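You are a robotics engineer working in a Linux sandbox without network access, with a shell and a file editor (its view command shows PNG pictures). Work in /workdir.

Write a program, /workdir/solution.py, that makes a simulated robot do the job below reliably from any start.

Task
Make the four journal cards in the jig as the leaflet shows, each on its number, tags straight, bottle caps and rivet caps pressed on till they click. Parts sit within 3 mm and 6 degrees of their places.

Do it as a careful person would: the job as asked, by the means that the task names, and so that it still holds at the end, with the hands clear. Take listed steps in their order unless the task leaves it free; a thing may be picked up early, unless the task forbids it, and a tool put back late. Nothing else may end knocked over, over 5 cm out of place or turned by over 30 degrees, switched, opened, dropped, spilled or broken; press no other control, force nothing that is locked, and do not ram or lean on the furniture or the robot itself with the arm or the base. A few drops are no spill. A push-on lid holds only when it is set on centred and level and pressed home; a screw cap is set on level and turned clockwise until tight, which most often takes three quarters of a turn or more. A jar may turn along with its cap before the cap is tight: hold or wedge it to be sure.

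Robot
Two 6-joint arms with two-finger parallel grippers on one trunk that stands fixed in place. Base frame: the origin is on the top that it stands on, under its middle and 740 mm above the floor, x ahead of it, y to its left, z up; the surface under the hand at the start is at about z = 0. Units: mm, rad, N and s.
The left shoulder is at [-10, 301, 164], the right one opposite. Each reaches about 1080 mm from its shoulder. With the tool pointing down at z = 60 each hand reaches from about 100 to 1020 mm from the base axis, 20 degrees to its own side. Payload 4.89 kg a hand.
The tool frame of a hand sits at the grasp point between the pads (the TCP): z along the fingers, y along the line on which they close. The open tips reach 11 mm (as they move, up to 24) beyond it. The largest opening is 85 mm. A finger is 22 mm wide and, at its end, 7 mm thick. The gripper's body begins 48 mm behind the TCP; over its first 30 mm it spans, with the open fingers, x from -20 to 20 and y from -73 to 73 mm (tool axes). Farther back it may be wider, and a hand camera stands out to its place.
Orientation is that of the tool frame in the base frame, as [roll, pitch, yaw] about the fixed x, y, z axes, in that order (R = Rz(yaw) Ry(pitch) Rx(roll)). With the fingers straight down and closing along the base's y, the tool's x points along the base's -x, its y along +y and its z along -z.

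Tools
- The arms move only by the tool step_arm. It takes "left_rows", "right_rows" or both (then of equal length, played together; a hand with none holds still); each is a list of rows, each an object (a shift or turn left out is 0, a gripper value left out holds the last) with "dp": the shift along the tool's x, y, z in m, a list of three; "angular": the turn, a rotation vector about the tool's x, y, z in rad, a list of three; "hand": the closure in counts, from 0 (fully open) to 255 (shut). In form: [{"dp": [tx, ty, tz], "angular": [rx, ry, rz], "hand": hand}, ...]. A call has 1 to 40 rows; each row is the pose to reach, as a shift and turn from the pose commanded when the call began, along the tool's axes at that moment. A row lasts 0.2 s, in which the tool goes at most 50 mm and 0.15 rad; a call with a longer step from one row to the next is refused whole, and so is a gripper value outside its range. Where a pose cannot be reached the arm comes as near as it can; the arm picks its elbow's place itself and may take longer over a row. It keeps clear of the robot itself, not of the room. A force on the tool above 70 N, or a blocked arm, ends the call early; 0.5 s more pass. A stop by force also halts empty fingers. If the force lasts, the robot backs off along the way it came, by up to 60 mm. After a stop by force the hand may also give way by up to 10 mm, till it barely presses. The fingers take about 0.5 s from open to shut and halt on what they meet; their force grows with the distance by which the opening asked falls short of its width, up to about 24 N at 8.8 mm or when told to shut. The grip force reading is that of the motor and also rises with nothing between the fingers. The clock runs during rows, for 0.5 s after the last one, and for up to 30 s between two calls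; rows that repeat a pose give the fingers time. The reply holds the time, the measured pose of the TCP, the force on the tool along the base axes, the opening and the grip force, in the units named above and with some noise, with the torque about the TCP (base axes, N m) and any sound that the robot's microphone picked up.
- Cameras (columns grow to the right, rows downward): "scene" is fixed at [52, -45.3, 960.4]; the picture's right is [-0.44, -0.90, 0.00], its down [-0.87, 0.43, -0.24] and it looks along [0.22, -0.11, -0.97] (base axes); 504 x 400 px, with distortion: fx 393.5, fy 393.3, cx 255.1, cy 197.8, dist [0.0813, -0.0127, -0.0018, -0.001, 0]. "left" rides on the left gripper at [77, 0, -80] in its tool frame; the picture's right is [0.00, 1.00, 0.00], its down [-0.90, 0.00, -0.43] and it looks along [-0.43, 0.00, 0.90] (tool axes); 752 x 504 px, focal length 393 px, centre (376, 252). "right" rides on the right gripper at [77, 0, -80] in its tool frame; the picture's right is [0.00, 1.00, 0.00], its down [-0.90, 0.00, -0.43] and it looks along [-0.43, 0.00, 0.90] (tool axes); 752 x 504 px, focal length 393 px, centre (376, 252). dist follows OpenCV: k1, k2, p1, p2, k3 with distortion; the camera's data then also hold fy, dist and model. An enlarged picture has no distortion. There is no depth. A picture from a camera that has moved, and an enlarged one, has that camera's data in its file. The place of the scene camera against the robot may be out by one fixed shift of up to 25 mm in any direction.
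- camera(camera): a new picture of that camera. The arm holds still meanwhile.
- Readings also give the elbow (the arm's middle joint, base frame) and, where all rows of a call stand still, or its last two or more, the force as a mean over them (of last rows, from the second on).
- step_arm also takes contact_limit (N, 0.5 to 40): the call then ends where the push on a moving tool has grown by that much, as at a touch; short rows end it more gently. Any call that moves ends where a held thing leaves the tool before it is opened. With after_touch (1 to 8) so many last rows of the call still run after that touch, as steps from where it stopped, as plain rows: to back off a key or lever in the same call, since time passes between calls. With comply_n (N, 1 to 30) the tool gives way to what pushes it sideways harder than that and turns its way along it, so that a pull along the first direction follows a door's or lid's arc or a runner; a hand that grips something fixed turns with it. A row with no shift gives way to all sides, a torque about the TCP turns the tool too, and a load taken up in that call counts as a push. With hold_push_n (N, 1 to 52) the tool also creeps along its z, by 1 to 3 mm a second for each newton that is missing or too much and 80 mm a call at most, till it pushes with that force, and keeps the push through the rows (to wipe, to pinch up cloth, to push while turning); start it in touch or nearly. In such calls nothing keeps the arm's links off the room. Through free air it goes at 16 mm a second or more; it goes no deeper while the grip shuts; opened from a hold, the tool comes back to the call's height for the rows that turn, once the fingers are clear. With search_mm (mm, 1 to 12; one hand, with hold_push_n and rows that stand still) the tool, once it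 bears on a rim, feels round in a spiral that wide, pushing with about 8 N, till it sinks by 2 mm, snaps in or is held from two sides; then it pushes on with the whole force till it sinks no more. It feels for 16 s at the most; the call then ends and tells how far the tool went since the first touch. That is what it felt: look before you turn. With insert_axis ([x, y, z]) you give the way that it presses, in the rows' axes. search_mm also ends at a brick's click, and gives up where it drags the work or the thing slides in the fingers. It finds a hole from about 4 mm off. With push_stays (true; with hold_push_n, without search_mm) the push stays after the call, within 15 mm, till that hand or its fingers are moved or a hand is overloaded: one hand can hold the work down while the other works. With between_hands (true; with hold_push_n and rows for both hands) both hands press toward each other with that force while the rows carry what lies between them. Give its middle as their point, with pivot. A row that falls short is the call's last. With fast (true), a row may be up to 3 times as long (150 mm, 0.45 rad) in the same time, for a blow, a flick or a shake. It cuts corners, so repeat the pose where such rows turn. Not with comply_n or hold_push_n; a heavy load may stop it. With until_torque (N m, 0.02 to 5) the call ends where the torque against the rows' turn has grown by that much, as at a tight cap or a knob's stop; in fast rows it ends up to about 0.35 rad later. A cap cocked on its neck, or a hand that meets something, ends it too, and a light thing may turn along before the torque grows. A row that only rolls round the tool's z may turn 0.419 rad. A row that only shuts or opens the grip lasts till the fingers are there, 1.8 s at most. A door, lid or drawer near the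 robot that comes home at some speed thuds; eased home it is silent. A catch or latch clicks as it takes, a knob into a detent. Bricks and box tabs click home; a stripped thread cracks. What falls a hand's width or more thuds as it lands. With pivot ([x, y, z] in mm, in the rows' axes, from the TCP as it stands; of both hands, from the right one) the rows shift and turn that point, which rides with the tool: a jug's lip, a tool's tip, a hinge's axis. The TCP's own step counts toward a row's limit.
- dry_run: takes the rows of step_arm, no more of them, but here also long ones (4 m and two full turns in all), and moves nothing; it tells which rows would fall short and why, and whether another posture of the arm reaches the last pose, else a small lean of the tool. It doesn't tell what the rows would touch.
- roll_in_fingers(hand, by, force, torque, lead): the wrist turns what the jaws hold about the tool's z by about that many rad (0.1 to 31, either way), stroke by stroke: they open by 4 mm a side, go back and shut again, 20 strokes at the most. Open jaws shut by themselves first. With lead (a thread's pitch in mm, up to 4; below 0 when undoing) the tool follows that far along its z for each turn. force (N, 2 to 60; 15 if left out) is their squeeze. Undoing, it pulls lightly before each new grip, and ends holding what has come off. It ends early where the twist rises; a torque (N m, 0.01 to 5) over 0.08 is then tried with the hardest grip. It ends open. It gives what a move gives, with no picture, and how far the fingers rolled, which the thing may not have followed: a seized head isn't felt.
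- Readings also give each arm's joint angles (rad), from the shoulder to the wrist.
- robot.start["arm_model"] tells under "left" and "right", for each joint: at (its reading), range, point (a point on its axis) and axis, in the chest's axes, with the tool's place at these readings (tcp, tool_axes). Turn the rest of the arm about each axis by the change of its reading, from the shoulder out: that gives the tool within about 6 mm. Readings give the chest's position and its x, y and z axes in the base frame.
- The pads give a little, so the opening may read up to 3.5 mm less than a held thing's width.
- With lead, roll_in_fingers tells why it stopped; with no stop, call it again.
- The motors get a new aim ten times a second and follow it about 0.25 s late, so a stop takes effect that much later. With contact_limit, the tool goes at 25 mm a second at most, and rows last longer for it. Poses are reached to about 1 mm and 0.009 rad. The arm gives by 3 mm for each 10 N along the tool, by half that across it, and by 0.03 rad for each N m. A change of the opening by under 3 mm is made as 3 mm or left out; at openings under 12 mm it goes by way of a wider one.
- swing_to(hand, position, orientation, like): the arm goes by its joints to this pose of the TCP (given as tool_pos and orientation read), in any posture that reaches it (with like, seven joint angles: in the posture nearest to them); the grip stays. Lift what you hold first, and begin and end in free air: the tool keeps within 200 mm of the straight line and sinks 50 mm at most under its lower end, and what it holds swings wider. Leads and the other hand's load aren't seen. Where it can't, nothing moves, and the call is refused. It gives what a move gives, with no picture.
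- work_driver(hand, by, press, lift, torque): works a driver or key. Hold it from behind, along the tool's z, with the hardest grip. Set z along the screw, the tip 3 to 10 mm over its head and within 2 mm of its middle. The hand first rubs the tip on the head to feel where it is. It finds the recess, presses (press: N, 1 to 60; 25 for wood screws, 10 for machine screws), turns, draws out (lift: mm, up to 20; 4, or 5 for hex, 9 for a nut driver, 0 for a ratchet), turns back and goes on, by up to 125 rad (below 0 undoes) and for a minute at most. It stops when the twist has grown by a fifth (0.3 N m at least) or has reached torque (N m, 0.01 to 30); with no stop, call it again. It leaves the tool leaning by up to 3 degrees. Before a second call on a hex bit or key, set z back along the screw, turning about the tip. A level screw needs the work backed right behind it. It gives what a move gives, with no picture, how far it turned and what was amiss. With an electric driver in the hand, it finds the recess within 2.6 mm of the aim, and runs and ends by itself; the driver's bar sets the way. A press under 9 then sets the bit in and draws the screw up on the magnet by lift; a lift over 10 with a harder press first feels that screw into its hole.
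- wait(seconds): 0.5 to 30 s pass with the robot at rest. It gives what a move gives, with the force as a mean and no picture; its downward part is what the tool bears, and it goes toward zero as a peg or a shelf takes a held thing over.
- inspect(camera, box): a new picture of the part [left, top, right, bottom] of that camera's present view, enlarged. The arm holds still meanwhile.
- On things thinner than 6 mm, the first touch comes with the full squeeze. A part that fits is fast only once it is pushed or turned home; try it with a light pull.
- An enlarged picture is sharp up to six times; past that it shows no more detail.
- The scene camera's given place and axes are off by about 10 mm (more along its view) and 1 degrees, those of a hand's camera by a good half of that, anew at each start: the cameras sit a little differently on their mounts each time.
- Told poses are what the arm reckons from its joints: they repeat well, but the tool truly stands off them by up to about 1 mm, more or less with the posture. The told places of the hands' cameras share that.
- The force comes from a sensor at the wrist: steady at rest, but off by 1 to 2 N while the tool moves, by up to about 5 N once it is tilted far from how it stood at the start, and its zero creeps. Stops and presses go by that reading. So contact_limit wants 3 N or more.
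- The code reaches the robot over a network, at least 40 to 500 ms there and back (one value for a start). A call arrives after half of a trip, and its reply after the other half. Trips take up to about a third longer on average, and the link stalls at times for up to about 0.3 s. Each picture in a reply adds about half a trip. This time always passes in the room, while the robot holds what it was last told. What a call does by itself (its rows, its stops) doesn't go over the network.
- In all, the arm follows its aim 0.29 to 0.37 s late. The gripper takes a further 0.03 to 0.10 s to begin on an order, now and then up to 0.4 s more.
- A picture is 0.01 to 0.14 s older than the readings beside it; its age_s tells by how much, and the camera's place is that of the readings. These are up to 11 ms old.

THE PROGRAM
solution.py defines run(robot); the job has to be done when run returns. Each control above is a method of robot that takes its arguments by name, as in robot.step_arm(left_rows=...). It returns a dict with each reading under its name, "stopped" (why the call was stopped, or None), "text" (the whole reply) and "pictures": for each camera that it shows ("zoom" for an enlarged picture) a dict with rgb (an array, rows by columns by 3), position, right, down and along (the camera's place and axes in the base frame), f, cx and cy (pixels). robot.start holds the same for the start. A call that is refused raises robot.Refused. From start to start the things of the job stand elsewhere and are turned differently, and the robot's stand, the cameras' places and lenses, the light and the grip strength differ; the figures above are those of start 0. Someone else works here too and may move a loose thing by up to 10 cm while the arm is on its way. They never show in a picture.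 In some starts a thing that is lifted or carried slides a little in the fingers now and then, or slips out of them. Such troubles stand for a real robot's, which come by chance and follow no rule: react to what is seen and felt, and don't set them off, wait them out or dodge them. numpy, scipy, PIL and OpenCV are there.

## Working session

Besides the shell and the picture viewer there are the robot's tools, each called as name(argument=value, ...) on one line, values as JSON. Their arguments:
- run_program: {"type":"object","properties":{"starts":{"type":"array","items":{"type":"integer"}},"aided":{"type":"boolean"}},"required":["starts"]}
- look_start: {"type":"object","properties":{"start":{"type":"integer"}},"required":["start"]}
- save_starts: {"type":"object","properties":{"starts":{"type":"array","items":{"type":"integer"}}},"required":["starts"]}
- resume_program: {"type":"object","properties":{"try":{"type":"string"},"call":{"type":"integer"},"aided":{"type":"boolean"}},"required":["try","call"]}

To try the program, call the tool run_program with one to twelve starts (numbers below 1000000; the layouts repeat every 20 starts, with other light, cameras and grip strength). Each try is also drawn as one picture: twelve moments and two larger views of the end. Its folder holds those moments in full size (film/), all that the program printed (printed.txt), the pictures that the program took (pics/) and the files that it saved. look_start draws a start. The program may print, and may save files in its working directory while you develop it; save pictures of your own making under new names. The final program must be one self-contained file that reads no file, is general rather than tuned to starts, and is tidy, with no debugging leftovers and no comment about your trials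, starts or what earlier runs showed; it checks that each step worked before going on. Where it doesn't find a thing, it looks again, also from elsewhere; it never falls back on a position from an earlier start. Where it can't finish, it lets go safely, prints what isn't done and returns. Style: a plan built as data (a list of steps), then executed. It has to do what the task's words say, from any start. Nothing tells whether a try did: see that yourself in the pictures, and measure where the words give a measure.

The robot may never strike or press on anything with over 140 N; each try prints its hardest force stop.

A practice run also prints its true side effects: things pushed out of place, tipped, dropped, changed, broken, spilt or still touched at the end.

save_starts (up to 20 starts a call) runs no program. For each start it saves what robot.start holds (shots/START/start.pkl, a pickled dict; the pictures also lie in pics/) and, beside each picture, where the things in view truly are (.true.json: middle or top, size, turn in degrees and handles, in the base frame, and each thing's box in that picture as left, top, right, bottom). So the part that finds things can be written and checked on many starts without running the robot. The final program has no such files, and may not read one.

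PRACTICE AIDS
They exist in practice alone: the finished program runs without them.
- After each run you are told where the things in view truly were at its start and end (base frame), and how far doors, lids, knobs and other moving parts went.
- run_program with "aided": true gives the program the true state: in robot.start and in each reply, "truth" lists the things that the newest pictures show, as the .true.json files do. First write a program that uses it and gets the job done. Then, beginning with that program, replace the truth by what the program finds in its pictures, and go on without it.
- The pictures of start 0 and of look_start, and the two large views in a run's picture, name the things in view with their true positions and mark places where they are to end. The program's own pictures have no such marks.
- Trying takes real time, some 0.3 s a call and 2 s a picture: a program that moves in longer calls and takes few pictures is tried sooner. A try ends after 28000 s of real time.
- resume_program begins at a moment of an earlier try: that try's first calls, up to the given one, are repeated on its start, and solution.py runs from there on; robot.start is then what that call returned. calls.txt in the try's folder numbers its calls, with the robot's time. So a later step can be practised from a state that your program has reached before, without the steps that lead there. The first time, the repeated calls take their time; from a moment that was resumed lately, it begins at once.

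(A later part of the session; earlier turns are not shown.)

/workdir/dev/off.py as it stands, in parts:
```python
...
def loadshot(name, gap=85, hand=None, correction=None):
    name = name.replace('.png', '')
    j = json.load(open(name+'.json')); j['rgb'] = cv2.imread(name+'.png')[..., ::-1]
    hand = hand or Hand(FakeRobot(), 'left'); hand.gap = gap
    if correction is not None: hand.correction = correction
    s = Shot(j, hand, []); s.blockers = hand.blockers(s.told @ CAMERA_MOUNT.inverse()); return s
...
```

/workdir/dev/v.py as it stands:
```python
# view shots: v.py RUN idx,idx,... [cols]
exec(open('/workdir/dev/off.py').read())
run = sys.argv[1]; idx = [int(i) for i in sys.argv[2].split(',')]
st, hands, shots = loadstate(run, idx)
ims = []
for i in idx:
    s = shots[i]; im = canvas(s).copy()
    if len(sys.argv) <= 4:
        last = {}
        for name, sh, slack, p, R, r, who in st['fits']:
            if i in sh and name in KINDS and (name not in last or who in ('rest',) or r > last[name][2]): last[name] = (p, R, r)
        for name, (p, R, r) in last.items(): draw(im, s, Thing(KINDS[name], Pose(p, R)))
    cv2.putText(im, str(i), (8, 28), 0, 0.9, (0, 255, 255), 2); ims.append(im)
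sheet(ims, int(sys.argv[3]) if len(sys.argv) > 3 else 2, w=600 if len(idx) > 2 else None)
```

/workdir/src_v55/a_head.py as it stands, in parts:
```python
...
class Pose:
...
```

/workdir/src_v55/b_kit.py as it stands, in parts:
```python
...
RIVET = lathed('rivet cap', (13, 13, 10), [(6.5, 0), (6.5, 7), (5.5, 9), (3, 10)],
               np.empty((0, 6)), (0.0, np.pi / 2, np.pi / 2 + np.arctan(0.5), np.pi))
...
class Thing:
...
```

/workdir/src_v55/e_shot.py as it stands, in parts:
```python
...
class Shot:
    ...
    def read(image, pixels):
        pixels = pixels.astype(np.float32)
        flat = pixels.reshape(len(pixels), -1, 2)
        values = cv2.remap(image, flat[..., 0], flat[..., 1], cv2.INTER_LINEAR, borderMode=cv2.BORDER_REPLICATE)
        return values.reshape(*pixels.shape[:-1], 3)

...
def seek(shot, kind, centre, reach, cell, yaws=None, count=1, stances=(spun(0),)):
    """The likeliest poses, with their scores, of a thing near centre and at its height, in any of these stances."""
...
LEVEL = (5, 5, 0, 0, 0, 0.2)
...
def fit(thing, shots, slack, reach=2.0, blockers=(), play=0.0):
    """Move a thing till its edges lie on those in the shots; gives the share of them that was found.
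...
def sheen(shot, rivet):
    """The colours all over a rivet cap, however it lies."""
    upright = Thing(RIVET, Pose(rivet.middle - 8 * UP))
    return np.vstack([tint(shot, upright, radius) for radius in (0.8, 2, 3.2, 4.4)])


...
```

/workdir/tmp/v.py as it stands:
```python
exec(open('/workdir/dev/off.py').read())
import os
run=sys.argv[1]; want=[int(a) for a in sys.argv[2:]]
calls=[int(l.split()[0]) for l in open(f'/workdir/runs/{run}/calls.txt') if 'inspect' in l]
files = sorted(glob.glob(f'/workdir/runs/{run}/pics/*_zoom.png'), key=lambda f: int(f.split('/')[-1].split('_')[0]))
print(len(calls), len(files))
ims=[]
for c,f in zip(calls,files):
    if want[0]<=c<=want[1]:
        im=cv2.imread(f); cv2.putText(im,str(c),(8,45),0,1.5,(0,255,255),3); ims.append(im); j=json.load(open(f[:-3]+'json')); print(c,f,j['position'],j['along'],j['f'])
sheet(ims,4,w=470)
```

```bash
cd /workdir && python tmp/v.py 056_start342 36 62; cp tmp/a.png tmp/a1.png; python tmp/v.py 056_start342 560 615; cp tmp/a.png tmp/a2.png; cat runs/056_start342/printed.txt | head -50; ls runs/056_start342
```

```text
186 186
36 /workdir/runs/056_start342/pics/047_zoom.png [342.6, -159.5, 239.1] [-0.1803, -0.0036, -0.9836] 719.6
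38 /workdir/runs/056_start342/pics/050_zoom.png [509.4, -227.8, 292.9] [0.4097, -0.7136, -0.5683] 1139.2
40 /workdir/runs/056_start342/pics/052_zoom.png [326.7, -144.6, 292.5] [-0.411, -0.7142, -0.5666] 647.8
42 /workdir/runs/056_start342/pics/055_zoom.png [379.5, -189.6, 364.0] [0.001, -0.6506, -0.7594] 627.3
45 /workdir/runs/056_start342/pics/059_zoom.png [471.6, -276.2, 388.5] [0.4305, 0.0029, -0.9026] 648.6
47 /workdir/runs/056_start342/pics/061_zoom.png [472.3, -166.2, 429.6] [0.093, 0.1596, -0.9828] 505.6
49 /workdir/runs/056_start342/pics/064_zoom.png [365.0, -152.4, 429.6] [0.1828, -0.0032, -0.9831] 675.2
51 /workdir/runs/056_start342/pics/067_zoom.png [367.7, -266.8, 364.1] [-0.5633, 0.3237, -0.7602] 601.1
53 /workdir/runs/056_start342/pics/069_zoom.png [398.0, 110.5, 364.5] [-0.6488, -0.0005, -0.761] 676.5
55 /workdir/runs/056_start342/pics/071_zoom.png [506.5, 109.8, 411.0] [-0.43, 0.0025, -0.9028] 690.6
57 /workdir/runs/056_start342/pics/074_zoom.png [605.8, 110.7, 429.8] [-0.1843, -0.0031, -0.9829] 667.4
59 /workdir/runs/056_start342/pics/077_zoom.png [488.1, -262.1, 364.7] [0.3238, -0.5621, -0.761] 591.5
61 /workdir/runs/056_start342/pics/080_zoom.png [295.7, 109.7, 186.9] [0.0085, 0.4287, -0.9034] 758.3
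186 186
562 /workdir/runs/056_start342/pics/616_zoom.png [365.5, -152.3, 429.8] [0.1839, -0.002, -0.983] 898.9
565 /workdir/runs/056_start342/pics/619_zoom.png [169.5, -431.5, 429.9] [0.0033, 0.1815, -0.9834] 739.4
567 /workdir/runs/056_start342/pics/621_zoom.png [465.4, -154.0, 430.5] [0.1841, -0.0003, -0.9829] 898.9
569 /workdir/runs/056_start342/pics/624_zoom.png [380.2, -431.3, 430.0] [0.0003, 0.1792, -0.9838] 736.9
571 /workdir/runs/056_start342/pics/626_zoom.png [398.1, 110.4, 365.3] [-0.6481, 0.0001, -0.7615] 926.2
573 /workdir/runs/056_start342/pics/628_zoom.png [506.5, 109.4, 412.1] [-0.4279, 0.0006, -0.9038] 933.0
575 /workdir/runs/056_start342/pics/630_zoom.png [597.7, -430.1, 430.1] [-0.091, 0.1561, -0.9836] 578.8
577 /workdir/runs/056_start342/pics/632_zoom.png [487.8, -262.8, 364.9] [0.3268, -0.563, -0.759] 641.5
579 /workdir/runs/056_start342/pics/634_zoom.png [465.2, 110.2, 412.0] [0.4303, -0.0005, -0.9027] 933.0
581 /workdir/runs/056_start342/pics/636_zoom.png [338.6, -116.2, 204.2] [-0.3246, -0.5597, -0.7626] 782.4
583 /workdir/runs/056_start342/pics/638_zoom.png [270.0, -223.2, 271.2] [0.1812, 0.0018, -0.9835] 2039.7
585 /workdir/runs/056_start342/pics/640_zoom.png [388.5, -286.5, 234.8] [-0.561, 0.3246, -0.7615] 1651.8
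587 /workdir/runs/056_start342/pics/643_zoom.png [269.7, -223.8, 270.9] [0.1854, -0.002, -0.9826] 2039.7
589 /workdir/runs/056_start342/pics/645_zoom.png [388.3, -287.9, 235.0] [-0.5585, 0.3269, -0.7623] 1651.8
591 /workdir/runs/056_start342/pics/647_zoom.png [261.8, -225.8, 380.1] [0.1846, -0.0011, -0.9828] 760.3
593 /workdir/runs/056_start342/pics/649_zoom.png [265.1, -133.6, 264.5] [0.1841, -0.0015, -0.9829] 836.4
595 /workdir/runs/056_start342/pics/651_zoom.png [367.5, -267.0, 365.5] [-0.5602, 0.3228, -0.7629] 681.2
597 /workdir/runs/056_start342/pics/653_zoom.png [365.8, -153.7, 430.7] [0.184, -0.0023, -0.9829] 901.0
599 /workdir/runs/056_start342/pics/655_zoom.png [169.9, -431.5, 430.2] [0.0052, 0.1797, -0.9837] 741.2
601 /workdir/runs/056_start342/pics/657_zoom.png [465.5, -153.4, 429.8] [0.1842, -0.0013, -0.9829] 896.9
603 /workdir/runs/056_start342/pics/660_zoom.png [380.2, -432.5, 430.3] [0.0035, 0.1849, -0.9828] 739.4
605 /workdir/runs/056_start342/pics/662_zoom.png [398.1, 109.5, 365.4] [-0.6479, 0.0023, -0.7617] 930.0
607 /workdir/runs/056_start342/pics/664_zoom.png [507.1, 109.6, 412.0] [-0.4285, -0.0001, -0.9036] 935.0
609 /workdir/runs/056_start342/pics/666_zoom.png [597.4, -430.7, 429.7] [-0.0893, 0.1598, -0.9831] 577.6
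611 /workdir/runs/056_start342/pics/668_zoom.png [487.8, -262.6, 365.3] [0.3261, -0.5617, -0.7603] 638.8
613 /workdir/runs/056_start342/pics/670_zoom.png [465.4, 109.8, 411.7] [0.4331, -0.0007, -0.9013] 930.6
615 /workdir/runs/056_start342/pics/672_zoom.png [372.5, -105.1, 261.9] [0.185, -0.0007, -0.9828] 782.4
Not done: rivet cap on card 9 (the rivet cap cannot be found).
calls.txt
film
film.png
pics
printed.txt
solution.py
```

View /workdir/tmp/a1.png

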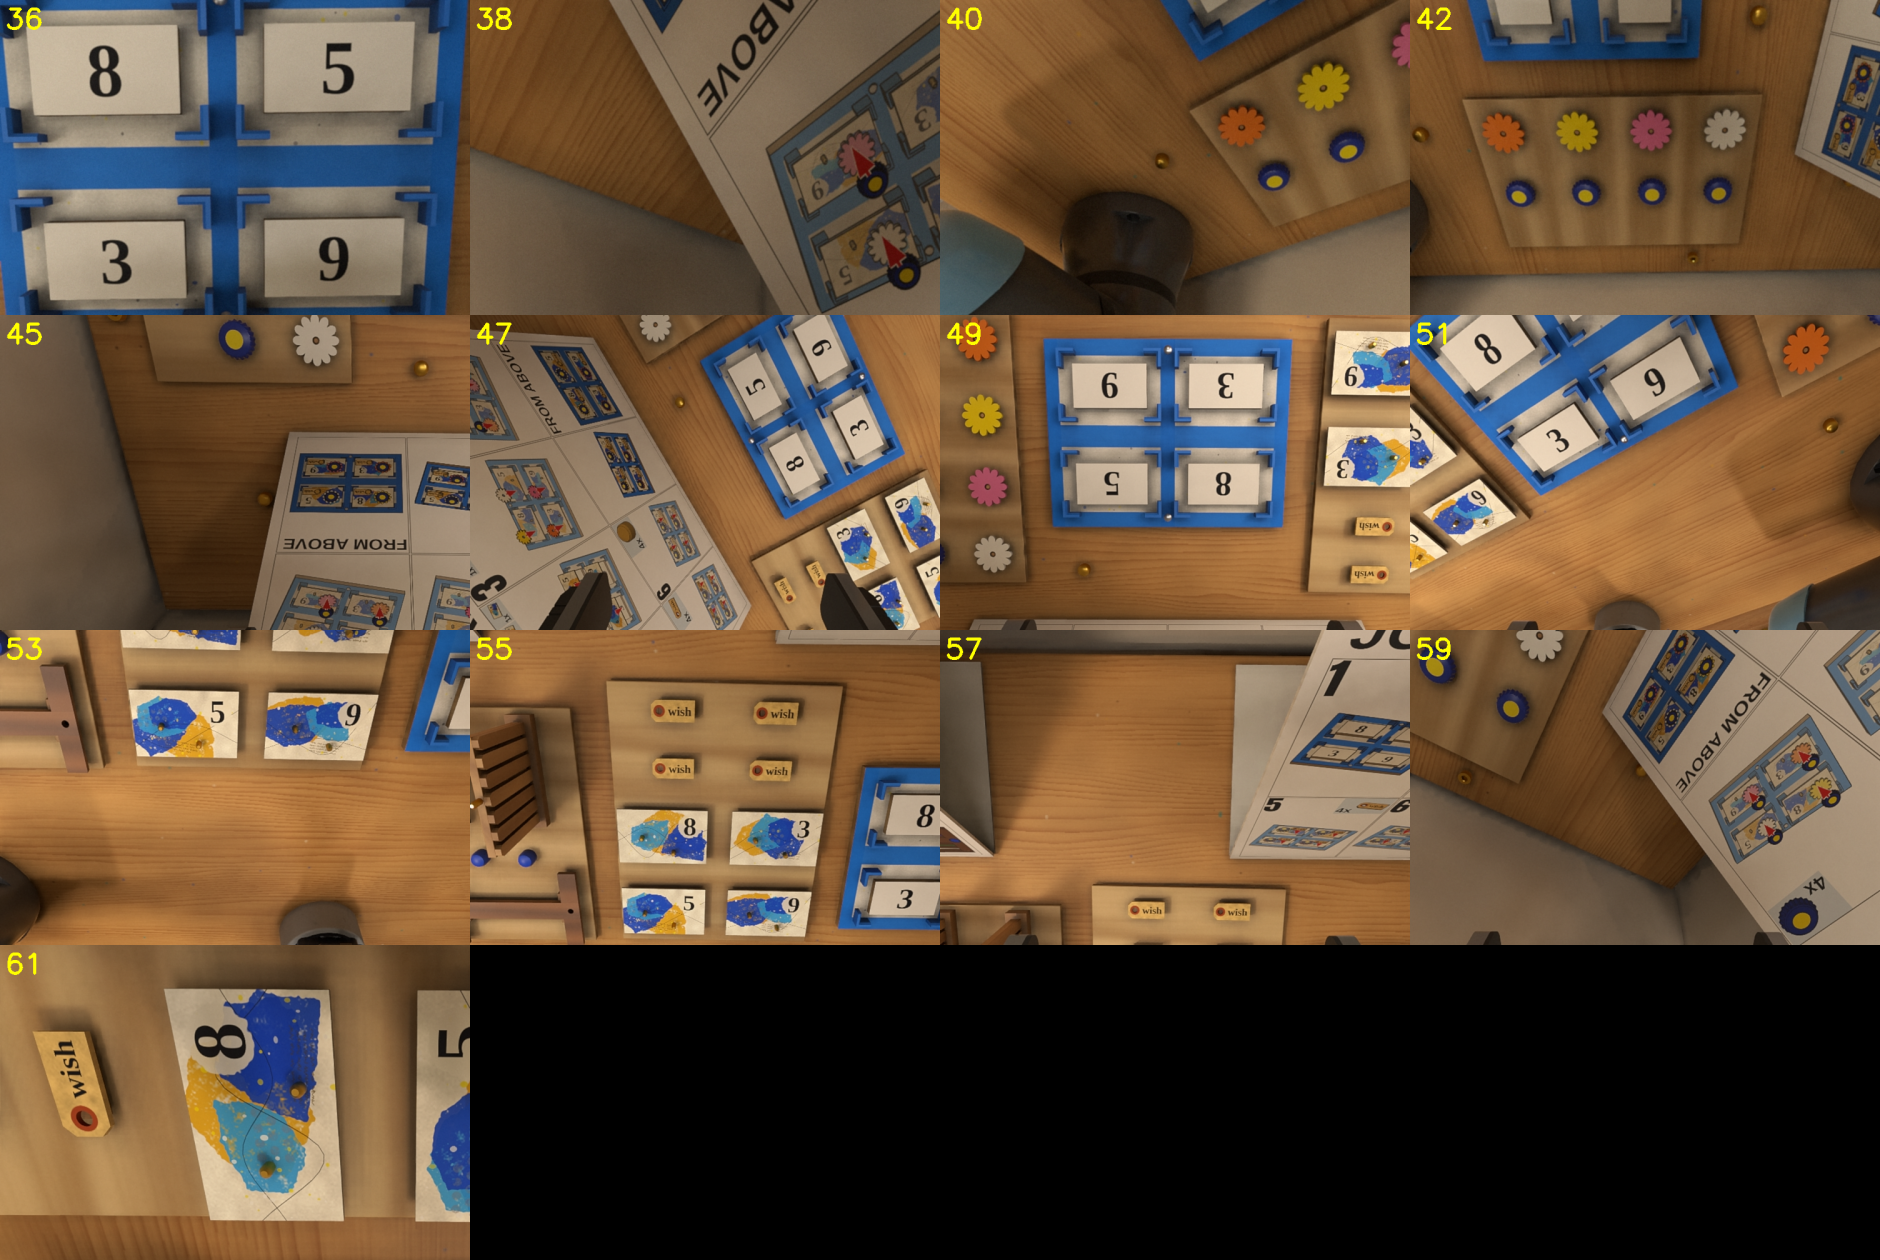

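View /workdir/tmp/a2.png

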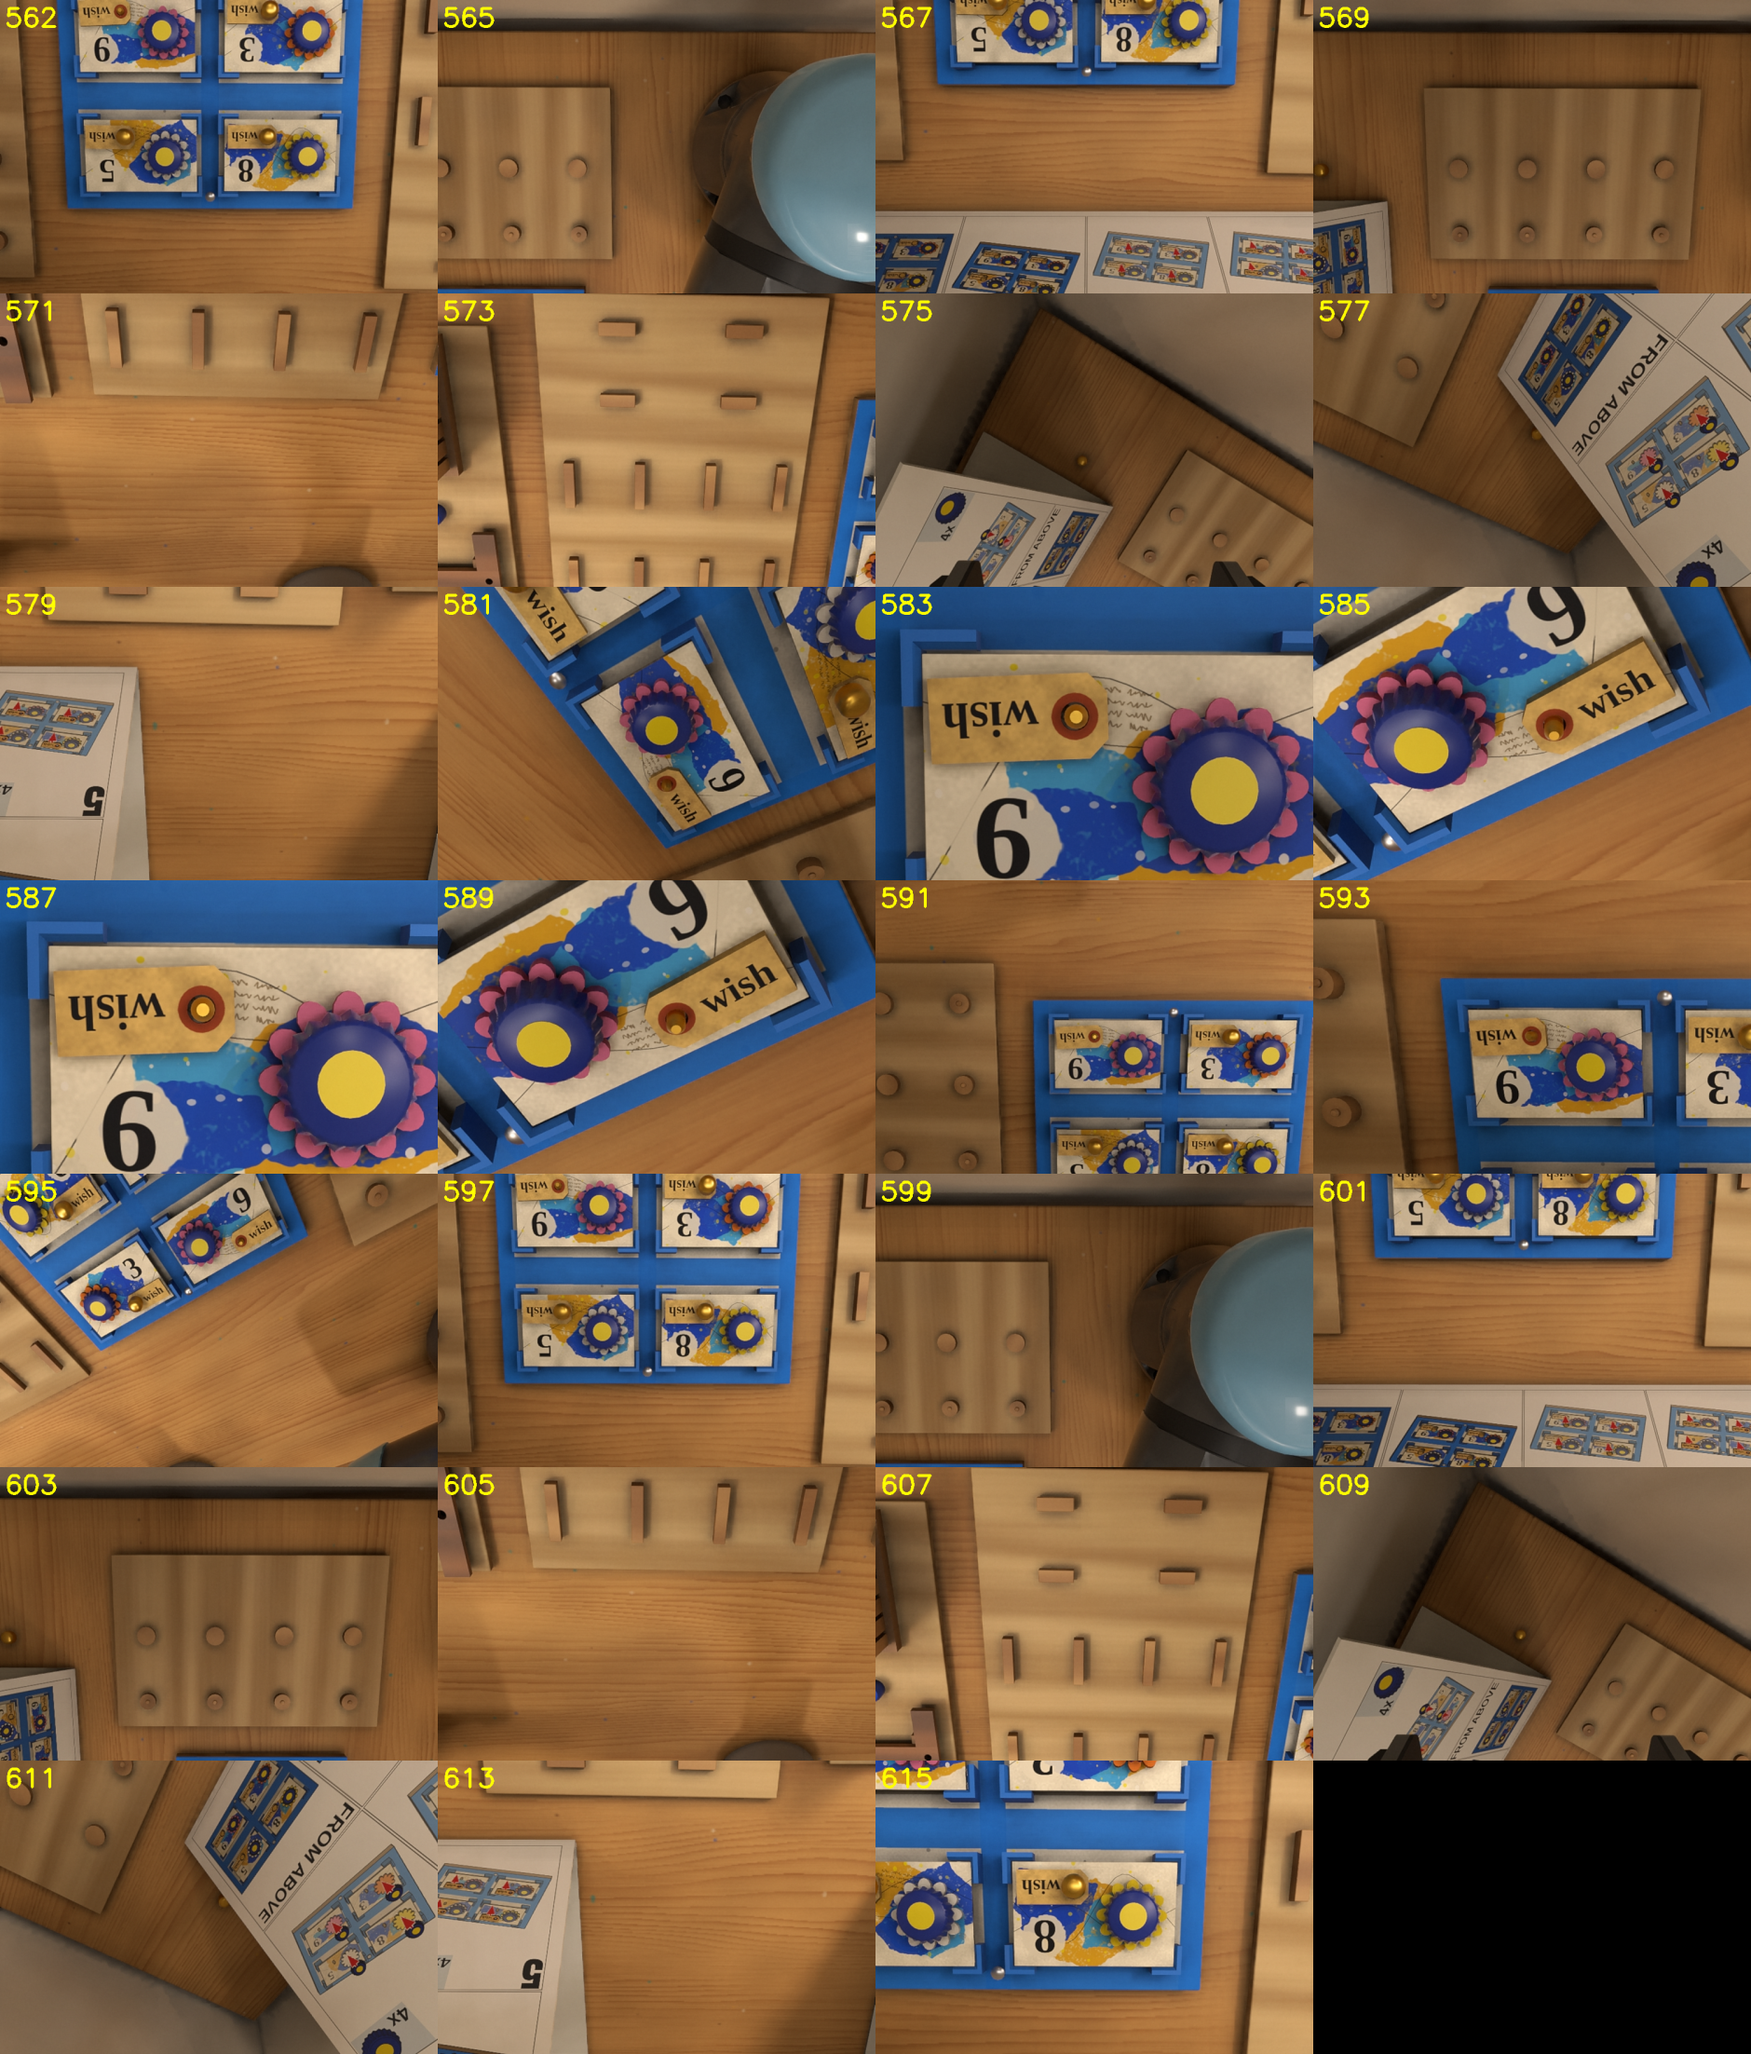

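```bash
cd /workdir && cat src/b_kit.py | sed -n 1,140p; cat > tmp/m342.py <<'EOF'
exec(open('/workdir/dev/off.py').read())
run='/workdir/runs/056_start342/pics/'
import os
# white estimate
ims=[]
for name in ('059','630','666','077','632'):
    s=loadshot(run+name+'_zoom')
    s.hand.white=np.array([200,175,140.])
    res=seek(s,RIVET,np.array([590,-435,0.]),60,1.0,count=4)
    print(name)
    for pose,score in res:
        (p2,_),=seek(s,RIVET,pose.p,4,0.7,[0],stances=[Pose(np.zeros(3),pose.R)])
        t=Thing(RIVET,p2,rough=True)
        share=fit(t,[s],LEVEL,2); light=sheen(s,t)[:,1]
        r,g,b=sheen(s,t).T
        print('  ',t.pose.p,'score %.2f share %.2f dull %.2f gold %.2f'%(score,share,light.max()/np.percentile(light,15),np.mean(g-b>0.37*r)), s.noise)
EOF
python tmp/m342.py
```

```text
# ---------------------------------------------------------------- the kit

def ring(radius, z, x=0.0, count=48):
    """Edge points (place, direction) anticlockwise round a level circle."""
    angles = np.arange(count) * 2 * np.pi / count
    c, s = np.cos(angles), np.sin(angles)
    return np.stack([x + radius * c, radius * s, z + 0 * c, -s, c, 0 * c], axis=1)


def loop(corners, z, step):
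    """Edge points along a level polygon whose corners run anticlockwise."""
    points = []
    corners = np.array(corners, float)
    for one, two in zip(corners, np.roll(corners, -1, axis=0)):
        length = np.linalg.norm(two - one)
        count = max(1, round(length / step))
        along = (two - one) / length
        points += [[*(one + (k + 0.5) / count * (two - one)), z, *along, 0] for k in range(count)]
    return np.array(points)


def petals(z):
    """Edge points round a daisy's twelve petals."""
    t = np.linspace(-80, 80, 11) * DEG
    place = np.stack([14.2 + 4.8 * np.cos(t), 3.33 * np.sin(t), z + 0 * t], axis=1)
    along = np.stack([-4.8 * np.sin(t), 3.33 * np.cos(t), 0 * t], axis=1)
    along /= np.linalg.norm(along, axis=1, keepdims=True)
    return np.vstack([np.hstack([place @ turn(a).T, along @ turn(a).T]) for a in np.arange(12) * 30 * DEG])


@dataclass(eq=False)
class Kind:
    """The shape of a sort of thing; its frame sits in the middle of its foot."""
    name: str
    size: tuple
    marks: np.ndarray       # edges on its top
    rims: np.ndarray        # stacked outlines, of which the outermost one shows
    period: float           # the turn after which its edges look the same; 0 if round
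    round: bool = False
    tilts: tuple = (0.0,)   # at which it can rest on a level surface
    back: 'Kind' = None     # how it looks upside down, if it can also rest that way

    @property
    def faces(self):
        return [self, self.back] if self.back else [self]

    @property
    def restings(self):
        return self.tilts + (np.pi,) * bool(self.back)

    @property
    def radius(self):
        return self.size[0] / 2 if self.round else np.hypot(*self.size[:2]) / 2

    @property
    def height(self):
        return self.size[2]

    def stance(self, tilt):
        """Its pose when it is tilted by this angle and rests with its middle over the origin."""
        axes = rot([0, tilt, 0])
        return Pose(-np.array([axes[0, 2] * self.height / 2, 0, (self.rims[..., :3] @ axes[2]).min()]), axes)


def slab(name, size, step=2.0, corners=None, marks=(), period=np.pi):
    x, y, z = size[0] / 2, size[1] / 2, size[2]
    corners = corners or [(x, y), (-x, y), (-x, -y), (x, -y)]
    top = loop(corners, z, step)
    return Kind(name, size, np.vstack([top, *marks]), np.array([top, loop(corners, 0, step)]), period)


def lathed(name, size, profile, marks, tilts=(0.0,)):
    rims = np.array([ring(r, z) for r, z in profile])
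    return Kind(name, size, marks, rims, 0, True, tilts)


TAG_HOLE = -12.0
PLATE = slab('jig', (236, 180, 12), 4)
POCKET = slab('pocket', (70, 40, 8))
REST = slab('card rest', (208, 268, 9), 4)
BOARD = slab('daisy board', (171, 270, 9), 4)
CARD = slab('card', (88, 56, 3))
TAG = slab('tag', (38, 18, 3), 1, [(19, 9), (-15, 9), (-19, 5), (-19, -5), (-15, -9), (19, -9)],
           [ring(5, 3, TAG_HOLE, 24), ring(3, 3, TAG_HOLE, 16)], 2 * np.pi)
DAISY = Kind('daisy', (38, 38, 3), np.vstack([petals(3), ring(3, 3, count=16)]),
             np.array([petals(3), petals(0)]), 30 * DEG, True)
CAP_PROFILE = [(14.6, 0), (14.5, 2.5), (13.6, 5.8), (12.7, 7.3), (10.5, 7.9)]
CAP = lathed('bottle cap', (29, 29, 8), CAP_PROFILE, ring(7.1, 8.4))
CAP.back = lathed(CAP.name, CAP.size, [(r, 8 - z) for r, z in CAP_PROFILE],
                  np.vstack([ring(14.4, 8), ring(3.5, 8, count=20)]))
TAG.back = replace(TAG)
RIVET = lathed('rivet cap', (13, 13, 10), [(6.5, 0), (6.5, 7), (5.5, 9), (3, 10)],
               np.empty((0, 6)), (0.0, np.pi / 2, np.pi / 2 + np.arctan(0.5), np.pi))

STANDS = {REST: {CARD: list(itertools.product((-56, 56), (-92.5, -6.5))),
                 TAG: list(itertools.product((-45, 45), (61.5, 111.5)))},
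          BOARD: {DAISY: [(-58, y) for y in (-102, -34, 34, 102)],
                  CAP: [(8, y) for y in (-102, -34, 34, 102)]}}
POCKET_PLACES = [(-55, 46), (55, 46), (-55, -46), (55, -46)]
POCKETS = Kind('pockets', (180, 132, 8), np.vstack([POCKET.marks + [x, y, 0, 0, 0, 0] for x, y in POCKET_PLACES]),
               np.hstack([POCKET.rims + [x, y, 0, 0, 0, 0] for x, y in POCKET_PLACES]), np.pi)
DAISY_POST, TAG_POST = (-20.0, 0.0), (11.0, -15.0)
POST_SIZE = (5, 5, 8)
GUIDE_HEIGHT = 13.0
LEAFLET_WIDTH, LEAFLET_LENGTH, LEAFLET_SLOPE = 420.0, 297.0, 57 * DEG

POCKET_DIGIT, CARD_DIGIT = ((0, 0), (7.25, 11.35)), ((27, 11.7), (5.45, 8.7))
DIGITS = {
    3: '+#####+. #+..###. #....##+ ....+##+ ....###. ..####.. '
       '...+###. .....### .....### #....### #...+##+ ######+.',
    5: '+######. +######. +#...... ++...... +#...... +######. '
       '.....### .....### .....### #....### #...+##+ ######+.',
    8: '.+####+. +##..##+ ###..### ###..### +##..##+ .+####+. '
       '+##..##. ###..### ##+..+## ##+..### ###..### .#####+.',
    9: '.+####.. +##..##. ###..### ###..### ###..### ###..### '
       '.####### .....### .....### ++...##+ ++..+##. +####+..'}
DAISY_COLOURS = {'white': (1.0, 1.0, 1.0), 'yellow': (1.0, 0.85, 0.15),
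                 'orange': (1.0, 0.47, 0.12), 'pink': (1.0, 0.48, 0.65)}


@dataclass(eq=False)
class Thing:
    kind: Kind
    pose: Pose
    label: object = None    # a card's or pocket's number, a daisy's colour
    rough: bool = False     # whether its height and tilt are mere guesses
    put_off: int = 0        # how often it could not be got at

    def __str__(self):
        return self.kind.name if self.label is None else f'{self.kind.name} {self.label}'

    @property
    def top(self):
        return self.pose @ [0, 0, self.kind.height]

    @property
    def middle(self):
        return self.pose @ [0, 0, self.kind.height / 2]
059
   [ 593.   -395.91   -0.  ] score 0.69 share 0.41 dull 1.43 gold 1.00 0.03848461
   [ 643.19 -379.72    0.  ] score 0.46 share 0.44 dull 2.35 gold 0.00 0.03848461
   [ 637.53 -393.73   -0.  ] score 0.21 share 0.28 dull 1.03 gold 0.00 0.03848461
   [ 594.96 -380.89    0.  ] score 0.21 share 0.18 dull 1.04 gold 0.00 0.03848461
630
   [ 592.31 -403.26   -0.  ] score 0.72 share 0.30 dull 2.30 gold 1.00 0.049878657
   [ 553.66 -387.07   -0.  ] score 0.22 share 0.42 dull 1.18 gold 0.00 0.049878657
   [ 536.95 -377.14    0.  ] score 0.21 share 0.33 dull 2.34 gold 0.01 0.049878657
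   [ 565.05 -380.      0.  ] score 0.20 share 0.33 dull 1.39 gold 0.36 0.049878657
666
   [ 590.51 -402.02   -0.  ] score 0.75 share 0.40 dull 2.55 gold 0.99 0.04981775
   [ 542.24 -374.79    0.  ] score 0.24 share 0.33 dull 1.86 gold 0.19 0.04981775
   [ 565.63 -379.6     0.  ] score 0.20 share 0.36 dull 1.31 gold 0.55 0.04981775
   [ 553.88 -388.04   -0.  ] score 0.20 share 0.39 dull 1.16 gold 0.00 0.04981775
077
   [ 644.71 -397.4    -0.  ] score 0.43 share 0.43 dull 2.35 gold 0.00 0.04826612
   [ 644.43 -383.1     0.  ] score 0.39 share 0.36 dull 2.57 gold 0.00 0.04826612
   [ 592.81 -403.94   -0.  ] score 0.30 share 0.28 dull 1.99 gold 0.88 0.04826612
   [ 573.33 -380.96    0.  ] score 0.23 share 0.28 dull 1.04 gold 0.00 0.04826612
632
   [ 644.92 -397.14    0.  ] score 0.45 share 0.44 dull 2.39 gold 0.00 0.04962755
   [ 644.52 -383.03   -0.  ] score 0.40 share 0.35 dull 3.13 gold 0.01 0.04962755
   [ 593.12 -404.62   -0.  ] score 0.36 share 0.26 dull 1.82 gold 0.78 0.04962755
   [ 577.22 -382.46    0.  ] score 0.23 share 0.23 dull 1.04 gold 0.00 0.04962755
```

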